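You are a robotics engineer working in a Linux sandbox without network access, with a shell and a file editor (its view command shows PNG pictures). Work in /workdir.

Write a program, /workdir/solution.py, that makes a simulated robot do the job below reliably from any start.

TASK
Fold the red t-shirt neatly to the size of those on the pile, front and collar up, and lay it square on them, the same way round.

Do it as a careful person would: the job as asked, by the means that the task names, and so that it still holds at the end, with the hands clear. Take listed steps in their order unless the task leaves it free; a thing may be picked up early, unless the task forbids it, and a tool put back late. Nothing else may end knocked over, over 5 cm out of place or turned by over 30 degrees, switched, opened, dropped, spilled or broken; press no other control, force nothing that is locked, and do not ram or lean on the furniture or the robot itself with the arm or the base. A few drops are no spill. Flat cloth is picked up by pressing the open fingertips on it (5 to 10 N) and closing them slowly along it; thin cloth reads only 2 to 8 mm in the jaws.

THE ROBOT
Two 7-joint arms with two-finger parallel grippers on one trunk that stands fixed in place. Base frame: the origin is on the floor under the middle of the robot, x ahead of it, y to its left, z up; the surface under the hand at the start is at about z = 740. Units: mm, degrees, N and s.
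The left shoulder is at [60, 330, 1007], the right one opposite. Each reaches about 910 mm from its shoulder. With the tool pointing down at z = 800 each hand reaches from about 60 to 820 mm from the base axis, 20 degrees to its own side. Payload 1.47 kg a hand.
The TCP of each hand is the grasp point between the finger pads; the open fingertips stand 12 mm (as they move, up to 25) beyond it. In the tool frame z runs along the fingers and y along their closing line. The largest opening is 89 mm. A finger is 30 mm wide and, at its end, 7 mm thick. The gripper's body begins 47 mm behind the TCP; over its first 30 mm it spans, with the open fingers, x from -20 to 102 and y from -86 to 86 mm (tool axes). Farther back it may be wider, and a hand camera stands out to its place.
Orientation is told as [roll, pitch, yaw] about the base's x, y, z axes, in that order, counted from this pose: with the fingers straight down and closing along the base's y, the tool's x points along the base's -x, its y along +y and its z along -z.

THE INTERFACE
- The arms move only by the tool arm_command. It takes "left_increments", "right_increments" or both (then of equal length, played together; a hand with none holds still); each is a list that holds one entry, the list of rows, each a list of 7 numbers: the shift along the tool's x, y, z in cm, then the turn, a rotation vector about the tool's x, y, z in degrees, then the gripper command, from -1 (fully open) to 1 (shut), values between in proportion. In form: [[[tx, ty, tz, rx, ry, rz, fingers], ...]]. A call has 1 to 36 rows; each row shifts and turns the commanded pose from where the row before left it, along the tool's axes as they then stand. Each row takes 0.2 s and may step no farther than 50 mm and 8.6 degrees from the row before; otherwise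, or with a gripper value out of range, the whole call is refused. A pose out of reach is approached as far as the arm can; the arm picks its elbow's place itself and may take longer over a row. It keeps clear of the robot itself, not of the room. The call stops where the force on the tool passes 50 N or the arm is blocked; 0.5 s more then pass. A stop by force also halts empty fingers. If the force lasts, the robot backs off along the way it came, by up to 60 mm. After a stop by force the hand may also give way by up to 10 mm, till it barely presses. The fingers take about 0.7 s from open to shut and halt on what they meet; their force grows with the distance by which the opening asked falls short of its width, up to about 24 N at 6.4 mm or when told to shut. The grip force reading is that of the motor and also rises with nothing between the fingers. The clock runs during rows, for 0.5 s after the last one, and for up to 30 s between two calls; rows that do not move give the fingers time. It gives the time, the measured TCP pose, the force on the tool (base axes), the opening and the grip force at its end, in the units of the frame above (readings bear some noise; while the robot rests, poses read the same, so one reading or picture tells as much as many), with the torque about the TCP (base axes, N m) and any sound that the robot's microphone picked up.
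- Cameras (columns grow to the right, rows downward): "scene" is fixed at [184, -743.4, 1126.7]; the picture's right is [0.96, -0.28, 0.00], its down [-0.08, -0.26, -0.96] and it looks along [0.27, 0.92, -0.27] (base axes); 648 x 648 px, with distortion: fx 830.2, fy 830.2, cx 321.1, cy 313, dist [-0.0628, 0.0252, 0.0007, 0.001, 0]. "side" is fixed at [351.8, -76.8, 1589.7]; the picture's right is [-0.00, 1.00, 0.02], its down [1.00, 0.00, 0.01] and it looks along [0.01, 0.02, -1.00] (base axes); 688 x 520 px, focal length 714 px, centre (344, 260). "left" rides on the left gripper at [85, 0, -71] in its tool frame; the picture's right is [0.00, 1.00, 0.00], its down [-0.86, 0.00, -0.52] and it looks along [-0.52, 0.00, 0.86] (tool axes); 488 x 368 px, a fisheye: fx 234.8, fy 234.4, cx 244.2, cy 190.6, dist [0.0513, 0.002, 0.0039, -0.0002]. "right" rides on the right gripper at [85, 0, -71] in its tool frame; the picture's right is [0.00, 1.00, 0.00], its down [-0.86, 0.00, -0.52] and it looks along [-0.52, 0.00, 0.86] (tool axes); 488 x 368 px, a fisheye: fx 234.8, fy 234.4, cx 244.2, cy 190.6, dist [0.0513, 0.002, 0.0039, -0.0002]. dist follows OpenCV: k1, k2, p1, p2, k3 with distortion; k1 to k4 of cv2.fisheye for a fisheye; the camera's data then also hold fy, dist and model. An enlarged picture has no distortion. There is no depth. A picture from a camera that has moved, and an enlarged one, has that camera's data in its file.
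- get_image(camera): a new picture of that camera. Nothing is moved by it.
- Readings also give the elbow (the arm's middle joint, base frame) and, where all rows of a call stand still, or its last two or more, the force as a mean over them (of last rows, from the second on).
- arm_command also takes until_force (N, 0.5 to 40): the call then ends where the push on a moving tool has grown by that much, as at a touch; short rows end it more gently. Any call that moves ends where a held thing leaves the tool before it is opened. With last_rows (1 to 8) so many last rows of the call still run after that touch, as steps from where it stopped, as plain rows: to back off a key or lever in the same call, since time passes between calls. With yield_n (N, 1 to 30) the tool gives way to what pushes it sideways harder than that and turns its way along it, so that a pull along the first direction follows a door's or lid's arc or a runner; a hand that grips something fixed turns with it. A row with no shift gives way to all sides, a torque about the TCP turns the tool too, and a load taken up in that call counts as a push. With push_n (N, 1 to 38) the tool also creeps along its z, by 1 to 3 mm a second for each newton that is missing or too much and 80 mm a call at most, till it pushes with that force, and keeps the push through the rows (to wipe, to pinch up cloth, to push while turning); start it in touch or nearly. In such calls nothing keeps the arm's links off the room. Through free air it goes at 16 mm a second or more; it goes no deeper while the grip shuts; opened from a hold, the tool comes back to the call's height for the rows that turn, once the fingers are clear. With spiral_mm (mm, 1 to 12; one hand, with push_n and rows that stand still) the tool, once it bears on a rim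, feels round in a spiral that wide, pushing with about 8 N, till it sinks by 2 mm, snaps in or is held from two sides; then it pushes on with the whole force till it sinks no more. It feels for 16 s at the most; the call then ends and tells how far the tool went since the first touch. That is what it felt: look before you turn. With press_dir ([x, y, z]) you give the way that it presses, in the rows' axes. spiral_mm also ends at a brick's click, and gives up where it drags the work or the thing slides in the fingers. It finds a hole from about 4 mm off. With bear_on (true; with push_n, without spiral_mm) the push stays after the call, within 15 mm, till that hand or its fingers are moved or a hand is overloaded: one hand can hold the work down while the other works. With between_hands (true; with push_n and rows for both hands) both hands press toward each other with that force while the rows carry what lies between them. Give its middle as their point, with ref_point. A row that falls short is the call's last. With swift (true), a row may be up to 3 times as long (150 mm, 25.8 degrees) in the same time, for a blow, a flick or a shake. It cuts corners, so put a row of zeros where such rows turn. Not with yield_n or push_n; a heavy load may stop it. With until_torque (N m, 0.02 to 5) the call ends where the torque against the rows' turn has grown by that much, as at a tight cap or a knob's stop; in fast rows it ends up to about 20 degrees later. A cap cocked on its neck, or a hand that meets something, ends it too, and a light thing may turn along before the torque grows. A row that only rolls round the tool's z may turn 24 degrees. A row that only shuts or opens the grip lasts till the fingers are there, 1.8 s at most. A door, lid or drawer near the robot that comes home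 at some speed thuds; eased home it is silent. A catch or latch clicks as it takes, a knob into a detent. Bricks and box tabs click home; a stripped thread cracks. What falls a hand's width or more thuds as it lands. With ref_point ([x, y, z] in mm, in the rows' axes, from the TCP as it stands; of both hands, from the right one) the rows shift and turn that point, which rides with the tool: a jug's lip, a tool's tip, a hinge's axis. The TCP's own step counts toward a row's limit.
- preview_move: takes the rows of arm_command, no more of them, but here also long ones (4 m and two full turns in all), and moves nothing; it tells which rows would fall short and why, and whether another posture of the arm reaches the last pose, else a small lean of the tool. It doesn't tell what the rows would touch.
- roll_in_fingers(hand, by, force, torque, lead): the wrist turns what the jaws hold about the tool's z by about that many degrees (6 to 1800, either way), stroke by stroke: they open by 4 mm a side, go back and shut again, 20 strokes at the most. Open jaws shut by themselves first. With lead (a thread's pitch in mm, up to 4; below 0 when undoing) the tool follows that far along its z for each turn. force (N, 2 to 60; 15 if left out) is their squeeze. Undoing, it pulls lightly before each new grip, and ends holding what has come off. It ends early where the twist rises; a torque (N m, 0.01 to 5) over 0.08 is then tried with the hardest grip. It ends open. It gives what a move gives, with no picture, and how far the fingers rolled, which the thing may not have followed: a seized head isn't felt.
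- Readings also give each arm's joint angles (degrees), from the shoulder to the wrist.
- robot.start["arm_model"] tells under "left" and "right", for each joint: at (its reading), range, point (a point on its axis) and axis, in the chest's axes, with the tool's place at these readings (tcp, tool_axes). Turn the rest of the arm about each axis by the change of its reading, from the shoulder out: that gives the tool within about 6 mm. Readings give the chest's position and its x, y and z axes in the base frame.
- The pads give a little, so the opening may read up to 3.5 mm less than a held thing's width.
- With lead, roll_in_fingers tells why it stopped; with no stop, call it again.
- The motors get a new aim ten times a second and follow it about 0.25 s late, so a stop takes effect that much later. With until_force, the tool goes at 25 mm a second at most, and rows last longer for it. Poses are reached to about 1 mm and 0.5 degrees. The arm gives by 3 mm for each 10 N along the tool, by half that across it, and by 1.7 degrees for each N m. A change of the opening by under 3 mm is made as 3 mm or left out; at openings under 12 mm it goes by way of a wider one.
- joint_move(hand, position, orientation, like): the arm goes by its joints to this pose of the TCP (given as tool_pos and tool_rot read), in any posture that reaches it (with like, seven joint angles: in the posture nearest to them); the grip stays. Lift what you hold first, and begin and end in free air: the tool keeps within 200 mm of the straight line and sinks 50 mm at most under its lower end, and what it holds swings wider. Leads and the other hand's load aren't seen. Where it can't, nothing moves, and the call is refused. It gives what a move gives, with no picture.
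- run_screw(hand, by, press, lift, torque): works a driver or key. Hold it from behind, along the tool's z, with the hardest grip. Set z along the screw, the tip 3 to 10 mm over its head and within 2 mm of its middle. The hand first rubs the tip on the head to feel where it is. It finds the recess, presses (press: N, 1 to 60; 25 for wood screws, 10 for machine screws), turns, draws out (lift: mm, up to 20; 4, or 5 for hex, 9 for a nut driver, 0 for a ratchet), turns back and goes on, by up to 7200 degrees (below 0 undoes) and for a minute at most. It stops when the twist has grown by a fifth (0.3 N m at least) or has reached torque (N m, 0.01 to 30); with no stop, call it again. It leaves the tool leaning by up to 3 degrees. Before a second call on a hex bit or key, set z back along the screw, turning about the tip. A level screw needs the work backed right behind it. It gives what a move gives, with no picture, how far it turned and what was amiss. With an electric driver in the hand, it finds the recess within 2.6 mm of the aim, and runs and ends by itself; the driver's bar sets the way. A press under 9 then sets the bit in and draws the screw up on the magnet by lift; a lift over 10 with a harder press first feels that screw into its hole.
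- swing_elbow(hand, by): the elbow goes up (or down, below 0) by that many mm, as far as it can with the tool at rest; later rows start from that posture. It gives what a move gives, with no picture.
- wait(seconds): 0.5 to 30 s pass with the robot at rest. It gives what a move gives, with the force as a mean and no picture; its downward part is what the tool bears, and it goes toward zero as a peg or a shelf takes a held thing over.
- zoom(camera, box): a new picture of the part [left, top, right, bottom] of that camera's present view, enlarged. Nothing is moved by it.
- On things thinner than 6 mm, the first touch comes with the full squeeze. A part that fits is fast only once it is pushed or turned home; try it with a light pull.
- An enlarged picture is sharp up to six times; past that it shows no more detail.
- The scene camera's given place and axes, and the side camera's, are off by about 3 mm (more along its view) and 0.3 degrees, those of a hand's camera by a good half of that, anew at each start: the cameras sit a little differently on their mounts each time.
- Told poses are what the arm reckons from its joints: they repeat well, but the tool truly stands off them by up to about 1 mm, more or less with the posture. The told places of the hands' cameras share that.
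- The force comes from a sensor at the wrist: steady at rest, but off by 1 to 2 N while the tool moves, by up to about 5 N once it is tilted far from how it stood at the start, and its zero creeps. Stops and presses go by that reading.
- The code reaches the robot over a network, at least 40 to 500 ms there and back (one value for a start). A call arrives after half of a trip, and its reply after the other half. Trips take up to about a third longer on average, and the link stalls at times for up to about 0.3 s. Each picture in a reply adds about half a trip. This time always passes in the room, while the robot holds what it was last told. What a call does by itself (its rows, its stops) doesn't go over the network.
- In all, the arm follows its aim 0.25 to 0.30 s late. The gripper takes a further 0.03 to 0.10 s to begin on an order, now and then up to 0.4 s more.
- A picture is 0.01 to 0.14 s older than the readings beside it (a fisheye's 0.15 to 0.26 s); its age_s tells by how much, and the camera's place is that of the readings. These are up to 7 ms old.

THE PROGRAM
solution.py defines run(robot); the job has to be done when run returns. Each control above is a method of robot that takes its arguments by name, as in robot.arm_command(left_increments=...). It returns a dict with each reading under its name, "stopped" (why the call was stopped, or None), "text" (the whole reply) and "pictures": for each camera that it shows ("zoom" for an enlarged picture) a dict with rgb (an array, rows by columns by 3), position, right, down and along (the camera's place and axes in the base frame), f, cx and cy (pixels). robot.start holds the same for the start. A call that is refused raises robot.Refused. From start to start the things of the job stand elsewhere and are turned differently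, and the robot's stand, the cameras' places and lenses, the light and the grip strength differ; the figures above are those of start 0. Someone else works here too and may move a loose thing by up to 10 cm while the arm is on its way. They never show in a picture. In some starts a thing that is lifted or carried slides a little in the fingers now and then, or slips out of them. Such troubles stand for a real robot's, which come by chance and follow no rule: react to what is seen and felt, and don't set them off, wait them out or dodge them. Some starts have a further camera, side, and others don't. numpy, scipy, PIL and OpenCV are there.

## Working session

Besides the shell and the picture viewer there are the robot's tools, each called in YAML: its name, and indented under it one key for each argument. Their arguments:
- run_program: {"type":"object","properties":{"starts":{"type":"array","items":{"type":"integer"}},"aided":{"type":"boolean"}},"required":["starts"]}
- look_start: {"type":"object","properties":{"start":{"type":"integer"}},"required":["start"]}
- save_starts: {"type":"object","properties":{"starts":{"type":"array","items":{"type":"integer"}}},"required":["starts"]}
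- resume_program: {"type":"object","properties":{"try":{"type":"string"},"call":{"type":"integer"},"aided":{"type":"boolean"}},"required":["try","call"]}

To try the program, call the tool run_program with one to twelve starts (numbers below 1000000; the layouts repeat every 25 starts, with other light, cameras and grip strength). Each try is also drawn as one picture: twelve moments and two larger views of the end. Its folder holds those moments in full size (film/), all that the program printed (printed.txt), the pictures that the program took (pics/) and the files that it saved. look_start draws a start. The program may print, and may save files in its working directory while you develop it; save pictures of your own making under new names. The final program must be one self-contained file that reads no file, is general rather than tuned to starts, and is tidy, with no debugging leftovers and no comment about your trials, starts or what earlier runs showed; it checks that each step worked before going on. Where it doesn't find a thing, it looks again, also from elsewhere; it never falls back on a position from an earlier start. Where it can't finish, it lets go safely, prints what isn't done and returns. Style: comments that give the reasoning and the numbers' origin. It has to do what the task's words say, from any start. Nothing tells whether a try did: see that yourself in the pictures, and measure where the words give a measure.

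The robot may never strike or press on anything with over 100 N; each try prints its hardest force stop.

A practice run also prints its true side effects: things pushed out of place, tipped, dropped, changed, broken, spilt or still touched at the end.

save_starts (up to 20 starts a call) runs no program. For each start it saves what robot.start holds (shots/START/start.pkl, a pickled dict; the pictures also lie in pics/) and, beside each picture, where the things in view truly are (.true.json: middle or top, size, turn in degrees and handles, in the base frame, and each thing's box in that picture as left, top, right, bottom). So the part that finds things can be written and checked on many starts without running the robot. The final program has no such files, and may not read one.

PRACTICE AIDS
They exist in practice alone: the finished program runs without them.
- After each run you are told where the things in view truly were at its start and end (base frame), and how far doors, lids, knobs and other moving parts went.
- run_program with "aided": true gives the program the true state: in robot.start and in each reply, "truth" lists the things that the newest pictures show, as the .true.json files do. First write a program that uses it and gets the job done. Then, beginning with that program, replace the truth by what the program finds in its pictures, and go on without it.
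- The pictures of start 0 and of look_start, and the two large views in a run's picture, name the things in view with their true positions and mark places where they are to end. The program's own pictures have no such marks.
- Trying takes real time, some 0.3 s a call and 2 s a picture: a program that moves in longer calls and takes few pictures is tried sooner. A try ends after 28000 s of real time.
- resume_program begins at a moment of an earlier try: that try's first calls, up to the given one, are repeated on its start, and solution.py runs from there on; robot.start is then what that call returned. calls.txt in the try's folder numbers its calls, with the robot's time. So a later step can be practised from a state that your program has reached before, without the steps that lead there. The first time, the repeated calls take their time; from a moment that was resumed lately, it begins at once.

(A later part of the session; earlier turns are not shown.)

```bash
cd /workdir; ls; ls dev tmp; cat dev/lib.py
```

```text
dev
pics
runs
shots
solution.py
start0
tmp
dev:
e1.py
e10.py
e11.py
e12.py
e13.py
e14.py
e2.py
e3.py
e4.py
e5.py
e6.py
e7.py
e8.py
e9.py
kin.py
lib.py

tmp:
fin.py
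g.py
geo.py
hm.py
k1.py
k2.py
k3.py
lay.py
m1.png
m2.py
mo.py
mont.py
o.png
o1.py
o2.png
oo.py
s.png
sn.py
w.py
import time, pickle
import numpy as np, cv2
from scipy.spatial.transform import Rotation as Rot, Slerp
DOWN=np.diag([-1.,1.,-1.])
H=('left','right')
LOG=[]
def print(*a):
    with open('log.txt','a') as f: f.write(' '.join(map(str,a))+'\n')
MODEL={'left': {'at': [28.81, 1.71, 5.37, 111.57, -0.25, 66.83, -145.79], 'range': [[-175.0, 175.0], [-116.0, 118.0], [-175.0, 175.0], [-3.0, 181.0], [-175.0, 175.0], [-95.0, 178.0], [-175.0, 175.0]], 'point': [[60.0, 330.0, 0.0], [60.0, 330.0, 0.0], [67.6, 325.8, 292.9], [111.1, 296.3, 291.3], [396.6, 102.2, 227.2], [396.6, 102.2, 227.2], [459.3, 59.6, 130.1]], 'axis': [[0.0, 0.0, -1.0], [0.482, 0.8762, 0.0], [-0.0261, 0.0143, -0.9996], [0.5618, 0.8272, -0.0028], [-0.7593, 0.5171, 0.3951], [0.5633, 0.8263, 0.0013], [0.0007, -0.002, 1.0]], 'slides': [False, False, False, False, False, False, False], 'tcp': [459.2, 59.9, -19.7], 'tool_axes': [[-1.0, 0.0013, 0.0007], [0.0013, 1.0, 0.002], [-0.0007, 0.002, -1.0]]}, 'right': {'at': [65.81, -36.8, -49.12, 127.95, -27.45, 79.41, -151.56], 'range': [[-175.0, 175.0], [-116.0, 118.0], [-175.0, 175.0], [-3.0, 181.0], [-175.0, 175.0], [-95.0, 178.0], [-175.0, 175.0]], 'point': [[60.0, -330.0, 0.0], [60.0, -330.0, 0.0], [-11.9, -490.1, 234.6], [35.6, -481.3, 255.2], [359.6, -346.1, 260.0], [359.6, -346.1, 260.0], [426.5, -309.9, 163.1]], 'axis': [[0.0, 0.0, 1.0], [-0.9122, 0.4098, 0.0], [-0.2455, -0.5464, 0.8007], [-0.349, 0.8204, 0.4529], [0.8641, 0.4687, -0.1833], [-0.4769, 0.879, -0.0003], [0.0005, 0.0, -1.0]], 'slides': [False, False, False, False, False, False, False], 'tcp': [426.6, -309.9, 13.3], 'tool_axes': [[-1.0, -0.0006, -0.0005], [-0.0006, 1.0, 0.0], [0.0005, 0.0, -1.0]]}}
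def ori(roll=0,pitch=0,yaw=0): return Rot.from_euler('xyz',[roll,pitch,yaw],degrees=True).as_matrix()@DOWN
def rotm(axis,deg):
    a=np.asarray(axis,float); return Rot.from_rotvec(a/np.linalg.norm(a)*np.radians(deg)).as_matrix()
def grip(w): return float(np.clip(1-2*w/89.,-1,1))
class Bot:
    def __init__(s,robot):
        s.r=robot; s.model=robot.start.get('arm_model',MODEL); s.take(robot.start); s.w={h:(robot.start[h+'_width'] if robot.start[h+'_width']>15 else 0) for h in H}; s.n=0; s.t0=time.time()
    def take(s,o):
        if 'left_tool_pos' in o: s.o=o
        if 'truth' in o: s.truth=o['truth']
        return o
    def pos(s,h): return np.array(s.o[h+'_tool_pos'],float)
    def rot(s,h): return ori(*s.o[h+'_tool_rot'])
    def say(s,tag):
        o=s.o
        print(f"[{tag}] t={o['time_s']} real={time.time()-s.t0:.0f} stop={o['stopped']}")
        for h in H: print('    ',h,o[h+'_tool_pos'],o[h+'_tool_rot'],'F',o[h+'_ft_force'],'w',o[h+'_width'],o[h+'_grip_force'],'q',o[h+'_joint angles'])
    def play(s,paths,tag='',**kw):
        """paths: hand -> list of (pos,R,width), one per row"""
        n=len(next(iter(paths.values())))
        for a in range(0,n,36):
            args={}
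            for h,path in paths.items():
                p,R=(s.pos(h),s.rot(h)) if a==0 else path[a-1][:2]
                rows=[]
                for q,Q,w in path[a:a+36]:
                    rows.append([*(R.T@(q-p)/10),*np.degrees(Rot.from_matrix(R.T@Q).as_rotvec()),grip(w)]); p,R=q,Q; s.w[h]=w
                args[h+'_increments']=[[[float(v) for v in r] for r in rows]]
            o=s.take(s.r.arm_command(**args,**kw))
            if o['stopped']: break
        s.say(tag); return o
    def through(s,ways,step=40,turn=7,tag='',nmin=1,hold=0,**kw):
        """ways: hand -> list of waypoints (pos,R,width); None keeps the value"""
        cur={h:(s.pos(h),s.rot(h),s.w[h]) for h in ways}; paths={h:[] for h in ways}
        for k in range(len(next(iter(ways.values())))):
            nxt={h:tuple(c if v is None else (np.asarray(v,float) if i<2 else v) for i,(c,v) in enumerate(zip(cur[h],ways[h][k]))) for h in ways}
            rv={h:Rot.from_matrix(nxt[h][1]@cur[h][1].T).as_rotvec() for h in ways}
            n=int(np.ceil(max([nmin]+[max(np.linalg.norm(nxt[h][0]-cur[h][0])/step,np.degrees(np.linalg.norm(rv[h]))/turn) for h in ways])))
            for h in ways:
                for i in range(1,n+1):
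                    f=i/n
                    paths[h].append((cur[h][0]+(nxt[h][0]-cur[h][0])*f,Rot.from_rotvec(rv[h]*f).as_matrix()@cur[h][1],cur[h][2]+(nxt[h][2]-cur[h][2])*f))
            cur=nxt
        for h in ways: paths[h]+=[paths[h][-1]]*hold
        return s.play(paths,tag,**kw)
    def go(s,left=None,right=None,**kw):
        return s.through({h:[v] for h,v in (('left',left),('right',right)) if v is not None},**kw)
    def snap(s,tag,cams=('scene','side')):
        out={}
        for c in cams:
            o=s.take(s.r.get_image(camera=c)); out[c]=o['pictures'][c]
        s.n+=1
        pickle.dump(dict(pics=out,truth=getattr(s,'truth',None),o={k:v for k,v in s.o.items() if k!='pictures'}),open(f'snap_{s.n:02d}_{tag}.pkl','wb'))
        return out
    def things(s):
        t=s.truth; return t['things'] if isinstance(t,dict) else t
SG={'left':1,'right':-1}
Z=np.array([0,0,1.])
def hold(h,mid,yaw,half,t,p):
    s=SG[h]; R=rotm([0,0,1],yaw)@rotm([0,1,0],-p)@rotm([1,0,0],-s*t)@rotm([0,0,1],90*s)@DOWN
    c=np.array(mid,float)+rotm([0,0,1],yaw)@[0,s*half,0]
    return c-R@[-15*np.sign(t),0,24],R
def shirt(b): return [t for t in b.things() if t['name']=='red t-shirt'][0]
def tr(b): print('   TRUTH',[{k:t[k] for k in ('corners','own_corners','neck','top_z')} for t in b.things() if t['name']=='red t-shirt'])
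def unit(a): return np.array([np.cos(np.radians(a)),np.sin(np.radians(a))])
def thr(b,ws,**kw): return b.through({h:[w[h] for w in ws] for h in ws[0]},**kw)
def close(b,d=None,hands=H,**kw):
    if d is not None: kw['press_dir']=[float(v) for v in d]
    return b.through({h:[(None,None,0)] for h in hands},nmin=4,push_n=7,tag='close',**kw)
def lookpose(b,y=40,x=450):
    b.go(left=([x,y+170,1080],ori(yaw=90),40),right=([x,y-170,1080],ori(yaw=-90),40),hold=2,tag='look')
from scipy.optimize import least_squares
def fk(m,q):
    R=np.eye(3); t=np.zeros(3)
    for a,p,q0,qi in zip(m['axis'],m['point'],m['at'],q):
        r=rotm(a,qi-q0); p=np.array(p); t=t+R@(p-r@p); R=R@r
    return R@np.array(m['tcp'])+t+[0,0,1007],R@np.array(m['tool_axes']).T
def ik(m,P,Q):
    lo,hi=np.array(m['range']).T; d=P[:2]-np.array(m['point'][0][:2]); az=np.degrees(np.arctan2(d[1],d[0])); r=np.hypot(*d)
    q0=np.array([az*m['axis'][0][2],(r-350)*.17,0,np.clip(178-(r-230)*.23,30,170),0,40,0.]); 
    q0[6]=min(np.arange(-170,171,10),key=lambda a:Rot.from_matrix(fk(m,np.r_[q0[:6],a])[1]@Q.T).magnitude())
    def f(q):
        p,R=fk(m,q); return np.r_[p-P,300*Rot.from_matrix(R@Q.T).as_rotvec(),0.02*(q-q0)*[1,.1,1,.1,.3,.1,.1]]
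    r=least_squares(f,np.clip(q0,lo+4,hi-4),bounds=(lo+3,hi-3)); return r.x,np.linalg.norm(r.fun[:6])
def rpy(R): return [float(v) for v in Rot.from_matrix(R@DOWN.T).as_euler('xyz',degrees=True)]
def jm(b,h,P,R):
    q,e=ik(b.model[h],np.asarray(P,float),R); print('   jm',h,np.round(P),q.round(),round(e,1))
    try: b.take(b.r.joint_move(hand=h,position=[float(v) for v in P],orientation=rpy(R),like=[float(v) for v in q]))
    except b.r.Refused as ex:
        print('   refused',ex); b.through({h:[(P,R,None)]},hold=2)
def pinch(b,hands=H,settle=4,n=4):
    d=b.rot(hands[0]).T@[0,0,-1.]
    return b.through({h:[(None,None,None)]*settle+[(None,None,b.w[h]*(1-(i+1)/n)) for i in range(n)] for h in hands},push_n=7,press_dir=[float(v) for v in d],tag='pinch')

def tip(P,psi,t=0,roll=0,pitch=0):
    """TCP pose with the lowest fingertip corner at P"""
    R=rotm(Z,psi)@rotm([0,1,0],pitch)@rotm([1,0,0],roll)@rotm([0,1,0],t)@DOWN
    return np.asarray(P,float)-R@[-15*np.sign(t)*min(1,abs(t)/10),0,24],R
def goto(b,poses,w):
    """both hands to poses in free air"""
    left=list(poses)
    for k in range(3):
        for h in list(left):
            P,R=poses[h]; q,e=ik(b.model[h],P,R)
            try: b.take(b.r.joint_move(hand=h,position=[float(v) for v in P],orientation=rpy(R),like=[float(v) for v in q])); left.remove(h); print('   jm',h,P.round(),q.round(),round(e,1))
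            except b.r.Refused as ex: print('   refused',h,P.round(),q.round(),round(e,1),ex)
        if not left: return
        h=left[0]; P,R=tip([430,SG[h]*330,1000],SG[h]*90); q,e=ik(b.model[h],P,R)
        try: b.take(b.r.joint_move(hand=h,position=[float(v) for v in P],orientation=rpy(R),like=[float(v) for v in q]))
        except b.r.Refused as ex: print('   refused park',h,ex)
        left=left[::-1]
    raise RuntimeError('no way')
def check(b,poses,tol=6):
    for h in poses:
        e=np.linalg.norm(b.pos(h)-poses[h][0])
        if e>tol: print('   SHORT',h,round(e,1),[l for l in b.o['text'].split('\n') if 'row' in l])
        if e>25: raise RuntimeError('short')
def look(b,tag,y=0,x=470):
    goto(b,{h:tip([x,y+SG[h]*190,1040],SG[h]*90) for h in H},40)
    b.snap(tag,('left','right')); tr(b)
```

```bash
cd /workdir; cat dev/e14.py; cat tmp/fin.py; cat tmp/k3.py
```

```text
def under_plan(hem,yaw,s,drag,c0=102):
    u=np.r_[unit(yaw),0]; v=s*np.r_[unit(yaw+90),0]; o=np.r_[hem,740]
    far,near=('left','right') if s>0 else ('right','left')
    def W(c,z,w,st=0): return {far:(*tip(o+(455+st)*u+c*v+z*Z,yaw+180,22,roll=s*30*np.clip((z-20)/150,0,1)),w),near:(*tip(o+(22-st)*u+c*v+z*Z,yaw+180,0),w)}
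    c1=c0-18+drag; top=min(c1-185,60)
    return dict(pre=W(c0,110,40),over=[W(c0,11,40)],
      lift=[W(c0+(top-c0)*f,z,0,1) for f,z in ((.08,30),(.45,100),(1,175))],
      lay=[W(top+d,z,0,1) for d,z in ((25,143),(150,28),(175,9))]+[W(c1,6,0,1)],
      up=[W(c1+4,50,25),W(c1+4,110,25)])
SH={'left':np.array([60,330,1007.]),'right':np.array([60,-330,1007.])}
def stretch(h,P,R):
    z=R[:,2]; A=P-247*z-SH[h]; al=A@z
    return np.hypot(al,np.linalg.norm(A-al*z)-76)
def pair(c,yaw,z,half,w,roll,pitch,give=4,pl=None):
    v=np.r_[unit(yaw+90),0]; o=np.r_[c,z]; out={}
    for h in H:
        p=pitch if (pl is None or h=='right') else pl
        for r in np.arange(roll,76,1.):
            P,R=tip(o+SG[h]*(half-give*np.sin(np.radians(r)))*v,yaw+180,0,roll=SG[h]*r,pitch=p)
            if stretch(h,P,R)<625: break
        out[h]=(P,R,w)
    return out
def c_plan(neck,yaw,half,pile,pyaw,V,ztop=740):
    back,roll,pitch,pend,wo=V['back'],V['roll'],V['pitch'],V['pend'],V['open']
    g=neck-back*unit(yaw); L=484-back; e=110-back; Q=lambda a:pile+a*unit(pyaw); hs=V['span']/2; ht=half-2; ah=V['ah']; re=V['rend']
    T=lambda a,z,hf,r,p,w=0:pair(Q(a),pyaw,ztop+z,hf,w,r,p)
    return dict(pre=pair(g,yaw,850,half+15,wo,0,0),over=[pair(g,yaw,790,half,wo,0,0),pair(g,yaw,757,half,wo,0,0)],
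      lift=[pair(g-5*unit(yaw),yaw,785,ht,0,15,10),pair(g-50*unit(yaw),yaw,900,ht,0,35,pitch*.7),T(ah-60,L+10,hs,roll,pitch)],
      carry=[T(ah,L+20,hs,roll,pitch)],
      hem=[T(ah,L-10,hs,roll,pitch),T(ah-45,L-42,hs,roll,pitch*.85),T(-10,L-130,(hs*.6+ht*.4),roll,pitch*.45),T(-102,L-222,ht,35,10)],
      lay=[T(-92,L-250,ht,30,12),T(e-55,72,ht,re,pend),T(e-14,32,ht,re,pend),T(e,V['zend'],ht,re,pend)],
      spread=[T(e,V['zend'],ht,re,pend,V['wo'])],
      up=[T(e-10,70,ht+15,re,pend,V['wo']),T(e-30,140,ht+40,re,pend,V['wo'])])
def t_plan(neck,yaw,length,pile,pyaw,V,ztop=781):
    back,half,wo,rp,pend,re=V['back2'],V['half2'],V['open2'],V['rp'],30,V['rend']
    g=neck-back*unit(yaw); L=length-back; e=length/2-6-back; Q=lambda a:pile+a*unit(pyaw); ht=half-2
    T=lambda a,z,r,p,w=0,st=0,pl=None:pair(Q(a),pyaw,ztop+z,ht+st,w,r,p,pl=pl)
    return dict(pre=pair(g,yaw,860,half+15,wo,rp,0),over=[pair(g,yaw,800,half,wo,rp,0),pair(g,yaw,765+wo/2*np.sin(np.radians(rp))*.5,half,wo,rp,0)],
      lift=[pair(g-5*unit(yaw),yaw,785,ht,0,20,10),pair(g-.5*L*unit(yaw),yaw,740+.8*L,ht,0,25,25),pair(g-.7*L*unit(yaw),yaw,ztop+L+25,ht,0,30,20)],
      carry=[T(e-L+30,L+25,30,15,pl=5)],
      lay=[T(e-L+30,L-8,30,15,pl=5),T(e-L+60,L-25,28,20,pl=12),T(e-45,72,re,pend,pl=pend-8),T(e-12,36,re,pend),T(e,V['zend2'],re,pend)],
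      spread=[T(e,V['zend2'],re,pend,V['wo2'])],
      up=[T(e-10,70,re,pend,V['wo2'],15),T(e-30,140,re,pend,V['wo2'],40)])
def preview(b,ws):
    args={}
    for h in H:
        p,R=b.pos(h),b.rot(h); rows=[]
        for w in ws:
            q,Q,_=w[h]; rows.append([float(v) for v in (*(R.T@(q-p)/10),*np.degrees(Rot.from_matrix(R.T@Q).as_rotvec()),1)]); p,R=q,Q
        args[h+'_increments']=[rows]
    t=time.time(); o=b.r.preview_move(**args); print('PREVIEW',round(time.time()-t,1),list(o),o['text'][:900].replace('\n',' | '))
def pinch2(b,n=4):
    d=[float(v) for v in b.rot('left').T@[0,0,-1.]]; d[1]=0
    for i in range(3):
        o=b.through({h:[(None,None,None)]*4 for h in H},push_n=7,press_dir=d,tag='touch')
        if min(o[h+'_ft_force'][2] for h in H)>4: break
    return b.through({h:[(None,None,b.w[h]*(1-(i+1)/n)) for i in range(n)] for h in H},push_n=7,press_dir=d,tag='pinch')
def do(b,pl,wo=25):
    goto(b,{h:pl['pre'][h][:2] for h in pl['pre']},40)
    thr(b,pl['over'],hold=2,tag='over'); check(b,pl['over'][-1])
    sn=pl.get('snap')
    if sn=='t': preview(b,pl['lift']+pl['carry']+pl['lay'])
    pinch2(b) if sn else pinch(b,H,settle=4)
    if sn=='t': b.snap('tpinched',('right',))
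    for k in ('lift','carry','hem','lay'):
        if k not in pl: continue
        thr(b,pl[k],step=25,hold=3 if k=='carry' else 1,tag=k); check(b,pl[k][-1],10)
        if sn and k in ('carry',) or sn=='t' and k=='lift': b.snap(sn+k,('scene','right')); tr(b)
    if sn: thr(b,pl['spread'],nmin=4,hold=1,tag='spread')
    else: b.go(left=(None,None,wo),right=(None,None,wo),nmin=2,hold=1,tag='open')
    thr(b,pl['up'],tag='up')
def ang(v): return np.degrees(np.arctan2(v[1],v[0]))
D=dict(back=80,half=84,roll=50,pitch=50,pend=30,rend=20,open=44,span=70,c0=110,ah=130,zend=22,wo=44,back2=80,half2=84,open2=50,rp=0,zend2=24,wo2=44)
VAR={(227,-90):{},(238,50):dict(rp=15),(222,-16):dict(half2=92,rp=15),(224,-66):dict(half2=76,zend=26,wo=26),(238,42):dict(back2=65,span=55),(206,44):dict(open2=36,half2=88,span=85),
     (234,54):dict(zend=16,zend2=18),(238,134):dict(rp=15,half2=78,open2=64,wo2=56),(210,-8):dict(c0=114,half=88,half2=88),(271,32):dict(back2=95,rp=15),(227,10):dict(zend2=30,wo2=26),(266,144):dict(c0=106,half=80,rp=25,half2=90)}
def variant(hem): return {**D,**VAR[min(VAR,key=lambda k:np.linalg.norm(hem-k))]}
def run(robot):
    b=Bot(robot)
    oc=np.array(shirt(b)['own_corners'])[:,:2]; hem=(oc[0]+oc[1])/2; v=oc[0]-oc[1]; yaw=ang(v)-90
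    pl=max([t for t in b.things() if t['name']!='red t-shirt'],key=lambda t:t['centre'][2]); pile=np.array(pl['centre'][:2]); pyaw=pl['yaw']+90
    V=variant(hem); print('VARIANT',{k:v for k,v in V.items() if D[k]!=v}); print('PILE',pile[0],pile[1],pyaw)
    y=(hem+240*unit(yaw))[1]; s=-1 if y>0 else 1
    do(b,under_plan(hem,yaw,s,max(abs(y),25),V['c0']))
    look(b,'a')
    oc=np.array(shirt(b)['own_corners'])[:,:2]; corner=oc[1 if s>0 else 0]; neck=np.array(shirt(b)['neck'][:2])
    yaw=ang(neck-corner)-s*ang([484,182.5]); hem=corner+s*182.5*unit(yaw+90)
    do(b,under_plan(hem,yaw,-s,8,V['c0']))
    look(b,'b')
    cs=np.array(shirt(b)['corners'])[:,:2]; cs=cs[np.argsort(cs[:,0])]; neck=np.array(shirt(b)['neck'][:2]); hem=cs[:2].mean(0); yaw=ang(neck-hem)
    pl=c_plan(neck,yaw,V['half'],np.array([480.,20]),0,V); pl['snap']='c'
    do(b,pl)
    goto(b,{'left':tip([450,330,1040],90),'right':tip([480,65,1020],-90)},40)
    b.snap('c',('right',)); tr(b)
    cs=np.array(shirt(b)['corners'])[:,:2]; cs=cs[np.argsort(cs[:,0])]; neck=np.array(shirt(b)['neck'][:2]); fold=cs[:2].mean(0); yaw=ang(neck-fold)
    pl=t_plan(neck,yaw,np.linalg.norm(neck-fold)+4,pile,pyaw,V); pl['snap']='t'
    do(b,pl)
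    goto(b,{'left':tip([450,250,1040],90),'right':tip([pile[0],pile[1]+45,1060],-90)},40)
    b.snap('d',('right',)); tr(b)
    goto(b,{'left':tip([pile[0],pile[1]+210,840],95,78)},40); b.snap('e',('left',))
import sys,glob,re; sys.path.insert(0,'tmp')
from geo import *; import pickle
# fin.py RUN : end pictures in the pile's frame, with the pile's box and the +-25 mm boxes
ims=[]; res=float(sys.argv[2]) if len(sys.argv)>2 else .8
for d in sorted(glob.glob(f'runs/{sys.argv[1]}_*'),key=lambda d:int(d.split('start')[1])):
    fs=sorted(glob.glob(d+'/snap_*_d.pkl'))
    if not fs: continue
    s=pickle.load(open(fs[-1],'rb')); log=open(d+'/log.txt').read(); x,y,yaw=map(float,re.search(r'PILE (\S+) (\S+) (\S+)',log).groups())
    u=np.array([np.cos(np.radians(yaw)),np.sin(np.radians(yaw)),0]); v=np.array([-u[1],u[0],0])
    A,C=np.meshgrid(np.arange(185,-185,-res),np.arange(185,-185,-res),indexing='ij'); P=np.array([x,y,803])+A[...,None]*u+C[...,None]*v
    p=s['pics']['right']; U,V,ok=project(p,P); im=cv2.remap(p['rgb'],U.astype('f4'),V.astype('f4'),cv2.INTER_CUBIC)
    im=np.clip(im*(150/np.median(im[200:260,200:260,0])),0,255).astype('u1')
    for m,col in ((0,(0,255,0)),(25,(0,120,255))):
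        for sa in (1,-1):
            for sc in (1,-1):
                q=lambda a,c:(int((185-c)/res),int((185-a)/res)); a,c=sa*(122+m),sc*(107.5+m)
                cv2.line(im,q(a,c),q(a-sa*20,c),col,1); cv2.line(im,q(a,c),q(a,c-sc*20),col,1)
    t=[t for t in (s['truth']['things'] if isinstance(s['truth'],dict) else s['truth']) if t['name']=='red t-shirt'][0]
    cv2.putText(im,d[5:]+f" top {t['top_z']-781:.0f}",(4,14),0,.5,(0,0,0),1); cv2.putText(im,re.search('VARIANT (.*)',log)[1].replace("'",''),(4,im.shape[0]-6),0,.45,(0,0,0),1); ims.append(im)
    cs=(np.array(t['corners'])-[x,y,0]); print(d[5:],'corners',[(int(c@u),int(c@v)) for c in cs],'neck',[int((np.array(t['neck'])-[x,y,0])@k) for k in (u,v)],'top',t['top_z']-781)
while len(ims)%4: ims.append(ims[0]*0)
cv2.imwrite('tmp/o.png',np.vstack([np.hstack(ims[i:i+4]) for i in range(0,len(ims),4)])[:,:,::-1])
import sys; sys.path.insert(0,'.'); sys.path.insert(0,'dev')
import builtins, solution as S, numpy as np, kin
P=builtins.print
def chk(name,pl):
    out=[]
    for k in pl:
        ws=[pl[k]] if k=='pre' else pl[k]
        for i,w in enumerate(ws):
            for h in w:
                q,e=S.ik(S.MODEL[h],w[h][0],w[h][1])
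                if e>1 or q[3]<40 or q[3]>174 or abs(q[6])>168: out.append(f'{k}{i}{h[0]} e{e:.0f} q4={q[3]:.0f} q7={q[6]:.0f}')
    return out
for i,(s,p) in enumerate(kin.layouts()):
    if len(sys.argv)>1 and str(i) not in sys.argv[1:]: continue
    oc=np.array(s['own_corners'])[:,:2]; hem=(oc[0]+oc[1])/2; yaw=S.ang(oc[0]-oc[1])-90
    V=S.variant(hem); neck=np.array([hem[0]+484,0])
    pl=S.t_plan(np.array([585.,20]),0,232,np.array(p[0]['centre'][:2]),p[0]['yaw']+90,V)
    P(i,chk('C',S.c_plan(neck,yaw,V['half'],np.array([480.,20]),0,V)),chk('T',pl),[round(S.rpy(w['left'][1])[0]) for w in pl['lay']],flush=True)
```

run_program:
  starts: [0,10,13,11,24,6,1,20,22,8,21,17]
  aided: true

```text
start 0: the program ran to its end; ended at 168 s after 66 calls; force stops 0; side effects: none; picture: runs/016_start0/film.png
truly, at the start (base frame, mm): red t-shirt middle [487.0, -90.0, 742.0], its own corners (two of the hem, then the upper outer ends) [[227.0, 92.0, 742.0], [227.0, -272.0, 743.0], [614.0, -364.0, 743.0], [614.0, 185.0, 743.0]], the middle of its top edge [711.0, -90.0, 742.0], 100% lying open; folded red t-shirt middle [465.0, -513.0, 771.0], turned -97.0 degrees; folded red t-shirt middle [474.0, -516.0, 750.0], turned -100.0 degrees
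truly, at the end (base frame, mm): red t-shirt middle [451.0, -511.0, 798.0], its own corners (two of the hem, then the upper outer ends) [[569.0, -458.0, 789.0], [542.0, -582.0, 786.0], [418.0, -561.0, 790.0], [453.0, -446.0, 791.0]], the middle of its top edge [558.0, -533.0, 783.0], 26% lying open; folded red t-shirt middle [465.0, -513.0, 771.0], turned -97.0 degrees; folded red t-shirt middle [474.0, -516.0, 750.0], turned -100.0 degrees

start 10: the program ran to its end; ended at 161 s after 65 calls; force stops 0; side effects: none; picture: runs/016_start10/film.png
truly, at the start (base frame, mm): red t-shirt middle [498.0, 42.0, 742.0], its own corners (two of the hem, then the upper outer ends) [[244.0, 233.0, 742.0], [233.0, -132.0, 743.0], [616.0, -236.0, 743.0], [634.0, 312.0, 743.0]], the middle of its top edge [722.0, 35.0, 742.0], 100% lying open; folded red t-shirt middle [546.0, -434.0, 771.0], turned -105.0 degrees; folded red t-shirt middle [556.0, -436.0, 750.0], turned -107.0 degrees
truly, at the end (base frame, mm): red t-shirt middle [534.0, -441.0, 798.0], its own corners (two of the hem, then the upper outer ends) [[660.0, -382.0, 791.0], [627.0, -534.0, 786.0], [490.0, -505.0, 793.0], [539.0, -367.0, 796.0]], the middle of its top edge [647.0, -483.0, 783.0], 29% lying open; folded red t-shirt middle [546.0, -434.0, 771.0], turned -105.0 degrees; folded red t-shirt middle [556.0, -436.0, 750.0], turned -107.0 degrees

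start 13: the program ran to its end; ended at 150 s after 66 calls; force stops 0; side effects: none; picture: runs/016_start13/film.png
truly, at the start (base frame, mm): red t-shirt middle [482.0, -8.0, 742.0], its own corners (two of the hem, then the upper outer ends) [[217.0, 167.0, 742.0], [228.0, -198.0, 743.0], [618.0, -278.0, 743.0], [600.0, 271.0, 743.0]], the middle of its top edge [706.0, 0.0, 742.0], 100% lying open; folded red t-shirt middle [521.0, -482.0, 771.0], turned -80.0 degrees; folded red t-shirt middle [533.0, -470.0, 750.0], turned -83.0 degrees
truly, at the end (base frame, mm): red t-shirt middle [512.0, -483.0, 796.0], its own corners (two of the hem, then the upper outer ends) [[583.0, -380.0, 783.0], [638.0, -526.0, 785.0], [490.0, -559.0, 790.0], [459.0, -411.0, 790.0]], the middle of its top edge [627.0, -456.0, 783.0], 28% lying open; folded red t-shirt middle [521.0, -482.0, 771.0], turned -80.0 degrees; folded red t-shirt middle [533.0, -470.0, 750.0], turned -83.0 degrees

start 11: the program ran to its end; ended at 144 s after 66 calls; force stops 0; side effects: none; picture: runs/016_start11/film.png
truly, at the start (base frame, mm): red t-shirt middle [484.0, -63.0, 742.0], its own corners (two of the hem, then the upper outer ends) [[222.0, 117.0, 742.0], [226.0, -248.0, 743.0], [614.0, -336.0, 743.0], [608.0, 213.0, 743.0]], the middle of its top edge [708.0, -60.0, 742.0], 100% lying open; folded red t-shirt middle [432.0, -511.0, 771.0], turned -76.0 degrees; folded red t-shirt middle [442.0, -498.0, 750.0], turned -79.0 degrees
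truly, at the end (base frame, mm): red t-shirt middle [421.0, -521.0, 799.0], its own corners (two of the hem, then the upper outer ends) [[494.0, -395.0, 785.0], [549.0, -544.0, 793.0], [407.0, -585.0, 793.0], [401.0, -450.0, 792.0]], the middle of its top edge [521.0, -492.0, 783.0], 25% lying open; folded red t-shirt middle [432.0, -511.0, 771.0], turned -76.0 degrees; folded red t-shirt middle [442.0, -498.0, 750.0], turned -79.0 degrees

start 24: the program ran to its end; ended at 147 s after 65 calls; force stops 0; side effects: none; picture: runs/016_start24/film.png
truly, at the start (base frame, mm): red t-shirt middle [496.0, 65.0, 742.0], its own corners (two of the hem, then the upper outer ends) [[221.0, 223.0, 742.0], [254.0, -140.0, 743.0], [647.0, -197.0, 743.0], [598.0, 350.0, 743.0]], the middle of its top edge [719.0, 85.0, 742.0], 100% lying open; folded red t-shirt middle [508.0, -425.0, 771.0], turned -86.0 degrees; folded red t-shirt middle [519.0, -418.0, 750.0], turned -89.0 degrees
truly, at the end (base frame, mm): red t-shirt middle [497.0, -422.0, 796.0], its own corners (two of the hem, then the upper outer ends) [[613.0, -337.0, 788.0], [610.0, -506.0, 797.0], [476.0, -478.0, 791.0], [459.0, -364.0, 791.0]], the middle of its top edge [619.0, -422.0, 783.0], 28% lying open; folded red t-shirt middle [508.0, -425.0, 771.0], turned -86.0 degrees; folded red t-shirt middle [519.0, -418.0, 750.0], turned -89.0 degrees

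start 6: the program ran to its end; ended at 167 s after 65 calls; force stops 0; side effects: none; picture: runs/016_start6/film.png
truly, at the start (base frame, mm): red t-shirt middle [465.0, 47.0, 742.0], its own corners (two of the hem, then the upper outer ends) [[203.0, 226.0, 742.0], [208.0, -139.0, 743.0], [596.0, -225.0, 743.0], [588.0, 324.0, 742.0]], the middle of its top edge [689.0, 51.0, 742.0], 100% lying open; folded red t-shirt middle [455.0, -434.0, 771.0], turned -90.0 degrees; folded red t-shirt middle [464.0, -430.0, 750.0], turned -92.0 degrees
truly, at the end (base frame, mm): red t-shirt middle [406.0, -391.0, 784.0], its own corners (two of the hem, then the upper outer ends) [[350.0, -210.0, 755.0], [459.0, -276.0, 749.0], [432.0, -456.0, 788.0], [402.0, -375.0, 791.0]], the middle of its top edge [554.0, -437.0, 783.0], 39% lying open; folded red t-shirt middle [455.0, -434.0, 771.0], turned -90.0 degrees; folded red t-shirt middle [464.0, -430.0, 750.0], turned -92.0 degrees

start 1: the program ran to its end; ended at 171 s after 65 calls; force stops 0; side effects: none; picture: runs/016_start1/film.png
truly, at the start (base frame, mm): red t-shirt middle [492.0, 83.0, 742.0], its own corners (two of the hem, then the upper outer ends) [[214.0, 236.0, 742.0], [254.0, -127.0, 743.0], [648.0, -176.0, 743.0], [588.0, 370.0, 743.0]], the middle of its top edge [715.0, 108.0, 742.0], 100% lying open; folded red t-shirt middle [344.0, -378.0, 771.0], turned -90.0 degrees; folded red t-shirt middle [353.0, -375.0, 750.0], turned -93.0 degrees
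truly, at the end (base frame, mm): red t-shirt middle [330.0, -381.0, 797.0], its own corners (two of the hem, then the upper outer ends) [[443.0, -278.0, 780.0], [440.0, -449.0, 789.0], [300.0, -465.0, 792.0], [321.0, -305.0, 792.0]], the middle of its top edge [450.0, -375.0, 783.0], 28% lying open; folded red t-shirt middle [344.0, -378.0, 771.0], turned -90.0 degrees; folded red t-shirt middle [353.0, -375.0, 750.0], turned -93.0 degrees

start 20: the program ran to its end; ended at 154 s after 66 calls; force stops 0; side effects: none; picture: runs/016_start20/film.png
truly, at the start (base frame, mm): red t-shirt middle [497.0, 132.0, 742.0], its own corners (two of the hem, then the upper outer ends) [[239.0, 317.0, 742.0], [236.0, -48.0, 743.0], [621.0, -144.0, 743.0], [626.0, 405.0, 743.0]], the middle of its top edge [721.0, 130.0, 742.0], 100% lying open; folded red t-shirt middle [375.0, -321.0, 771.0], turned -106.0 degrees; folded red t-shirt middle [385.0, -321.0, 750.0], turned -109.0 degrees
truly, at the end (base frame, mm): red t-shirt middle [366.0, -336.0, 794.0], its own corners (two of the hem, then the upper outer ends) [[509.0, -271.0, 787.0], [442.0, -450.0, 785.0], [332.0, -413.0, 794.0], [364.0, -248.0, 793.0]], the middle of its top edge [477.0, -400.0, 782.0], 32% lying open; folded red t-shirt middle [375.0, -321.0, 771.0], turned -106.0 degrees; folded red t-shirt middle [385.0, -321.0, 750.0], turned -109.0 degrees

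start 22: the program ran to its end; ended at 145 s after 66 calls; force stops 0; side effects: none; picture: runs/016_start22/film.png
truly, at the start (base frame, mm): red t-shirt middle [470.0, -11.0, 742.0], its own corners (two of the hem, then the upper outer ends) [[212.0, 174.0, 742.0], [209.0, -191.0, 743.0], [595.0, -286.0, 743.0], [599.0, 262.0, 743.0]], the middle of its top edge [694.0, -13.0, 742.0], 100% lying open; folded red t-shirt middle [361.0, -476.0, 771.0], turned -94.0 degrees; folded red t-shirt middle [371.0, -477.0, 750.0], turned -97.0 degrees
truly, at the end (base frame, mm): red t-shirt middle [347.0, -480.0, 797.0], its own corners (two of the hem, then the upper outer ends) [[434.0, -384.0, 787.0], [458.0, -568.0, 791.0], [309.0, -543.0, 791.0], [348.0, -374.0, 775.0]], the middle of its top edge [460.0, -482.0, 783.0], 27% lying open; folded red t-shirt middle [361.0, -476.0, 771.0], turned -94.0 degrees; folded red t-shirt middle [371.0, -477.0, 750.0], turned -97.0 degrees

start 8: the program ran to its end; ended at 152 s after 66 calls; force stops 0; side effects: none; picture: runs/016_start8/film.png
truly, at the start (base frame, mm): red t-shirt middle [529.0, 61.0, 742.0], its own corners (two of the hem, then the upper outer ends) [[251.0, 214.0, 742.0], [291.0, -149.0, 743.0], [685.0, -198.0, 743.0], [625.0, 348.0, 742.0]], the middle of its top edge [752.0, 86.0, 742.0], 100% lying open; folded red t-shirt middle [372.0, -420.0, 771.0], turned -81.0 degrees; folded red t-shirt middle [384.0, -409.0, 750.0], turned -84.0 degrees
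truly, at the end (base frame, mm): red t-shirt middle [362.0, -421.0, 798.0], its own corners (two of the hem, then the upper outer ends) [[467.0, -333.0, 790.0], [462.0, -480.0, 783.0], [343.0, -507.0, 792.0], [325.0, -369.0, 790.0]], the middle of its top edge [474.0, -399.0, 783.0], 27% lying open; folded red t-shirt middle [372.0, -420.0, 771.0], turned -81.0 degrees; folded red t-shirt middle [384.0, -409.0, 750.0], turned -84.0 degrees

start 21: the program ran to its end; ended at 189 s after 65 calls; force stops 0; side effects: none; picture: runs/016_start21/film.png
truly, at the start (base frame, mm): red t-shirt middle [487.0, 10.0, 742.0], its own corners (two of the hem, then the upper outer ends) [[227.0, 192.0, 742.0], [227.0, -172.0, 743.0], [614.0, -264.0, 743.0], [614.0, 285.0, 743.0]], the middle of its top edge [711.0, 10.0, 742.0], 100% lying open; folded red t-shirt middle [374.0, -400.0, 771.0], turned -106.0 degrees; folded red t-shirt middle [383.0, -400.0, 750.0], turned -109.0 degrees
truly, at the end (base frame, mm): red t-shirt middle [366.0, -399.0, 796.0], its own corners (two of the hem, then the upper outer ends) [[505.0, -354.0, 788.0], [448.0, -507.0, 799.0], [329.0, -472.0, 793.0], [356.0, -329.0, 791.0]], the middle of its top edge [484.0, -425.0, 784.0], 29% lying open; folded red t-shirt middle [374.0, -400.0, 771.0], turned -106.0 degrees; folded red t-shirt middle [383.0, -400.0, 750.0], turned -109.0 degrees

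start 17: the program ran to its end; ended at 166 s after 64 calls; force stops 0; side effects: none; picture: runs/016_start17/film.png
truly, at the start (base frame, mm): red t-shirt middle [525.0, 170.0, 742.0], its own corners (two of the hem, then the upper outer ends) [[248.0, 325.0, 742.0], [285.0, -38.0, 743.0], [679.0, -90.0, 743.0], [623.0, 456.0, 743.0]], the middle of its top edge [748.0, 193.0, 742.0], 100% lying open; folded red t-shirt middle [392.0, -316.0, 771.0], turned -63.0 degrees; folded red t-shirt middle [399.0, -308.0, 750.0], turned -66.0 degrees
truly, at the end (base frame, mm): red t-shirt middle [378.0, -343.0, 799.0], its own corners (two of the hem, then the upper outer ends) [[417.0, -252.0, 783.0], [511.0, -369.0, 783.0], [387.0, -388.0, 807.0], [328.0, -258.0, 782.0]], the middle of its top edge [486.0, -282.0, 783.0], 28% lying open; folded red t-shirt middle [392.0, -316.0, 771.0], turned -63.0 degrees; folded red t-shirt middle [399.0, -308.0, 750.0], turned -66.0 degrees
```

```bash
cd /workdir; python tmp/fin.py 016; grep -h PREVIEW runs/016_*/log.txt | cut -c1-500; grep SHORT runs/016_*/log.txt | cut -c1-300
```

```text
016_start0 corners [(-117, -105), (91, -104), (98, 95), (-110, 110)] neck [94, -8] top 53.0
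016_start1 corners [(-119, 98), (-105, -112), (86, -106), (91, 109)] neck [106, 3] top 59.0
016_start6 corners [(-201, 123), (85, -110), (116, 54), (-156, 241)] neck [99, -3] top 42.0
016_start8 corners [(-114, 103), (-103, -110), (98, -97), (86, 110)] neck [104, 4] top 53.0
016_start10 corners [(-107, -114), (95, -128), (73, 115), (-110, 93)] neck [110, -21] top 49.0
016_start11 corners [(-103, 97), (-111, -110), (105, -101), (88, 97)] neck [90, -3] top 53.0
016_start13 corners [(-111, 101), (-104, -111), (98, -111), (80, 119)] neck [108, 7] top 54.0
016_start17 corners [(-133, 77), (-107, -113), (96, -115), (94, 84)] neck [99, -12] top 52.0
016_start20 corners [(-122, -113), (87, -152), (105, 104), (-89, 103)] neck [119, -47] top 47.0
016_start21 corners [(-116, -105), (90, -112), (106, 106), (-107, 107)] neck [112, 6] top 49.0
016_start22 corners [(-108, -116), (98, -116), (81, 103), (-103, 112)] neck [99, 0] top 55.0
016_start24 corners [(-111, 107), (-115, -104), (91, -106), (93, 121)] neck [110, -4] top 53.0
PREVIEW 6.0 ['stopped', 'text', 'every row is in reach', 'truth', 'pictures'] every row is in reach
PREVIEW 2.1 ['stopped', 'text', 'every row is in reach', 'truth', 'pictures'] every row is in reach
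PREVIEW 3.1 ['stopped', 'text', 'left hand would fall short', 'truth', 'pictures'] left hand would fall short: row 9 (row 9: the arm is stretched; short by 18.0 mm and 0.0 degrees; no clear posture reaches the last pose from here)
PREVIEW 0.6 ['stopped', 'text', 'every row is in reach', 'truth', 'pictures'] every row is in reach
PREVIEW 1.1 ['stopped', 'text', 'every row is in reach', 'truth', 'pictures'] every row is in reach
PREVIEW 2.1 ['stopped', 'text', 'every row is in reach', 'truth', 'pictures'] every row is in reach
PREVIEW 2.5 ['stopped', 'text', 'right hand would fall short', 'truth', 'pictures'] right hand would fall short: row 7 (row 7: the arm would meet the robot's body; short by 8.0 mm and 1.0 degrees; another posture of the arm reaches the last pose)
PREVIEW 6.9 ['stopped', 'text', 'every row is in reach', 'truth', 'pictures'] every row is in reach
PREVIEW 2.7 ['stopped', 'text', 'every row is in reach', 'truth', 'pictures'] every row is in reach
PREVIEW 2.2 ['stopped', 'text', 'every row is in reach', 'truth', 'pictures'] every row is in reach
PREVIEW 6.4 ['stopped', 'text', 'every row is in reach', 'truth', 'pictures'] every row is in reach
PREVIEW 0.6 ['stopped', 'text', 'every row is in reach', 'truth', 'pictures'] every row is in reach
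runs/016_start10/log.txt:   SHORT left 18.8 ['left hand out of reach, approached as far as the arm can: row 15 (row 15: the arm is stretched; short by 17.0 mm and 0.0 degrees)']
```

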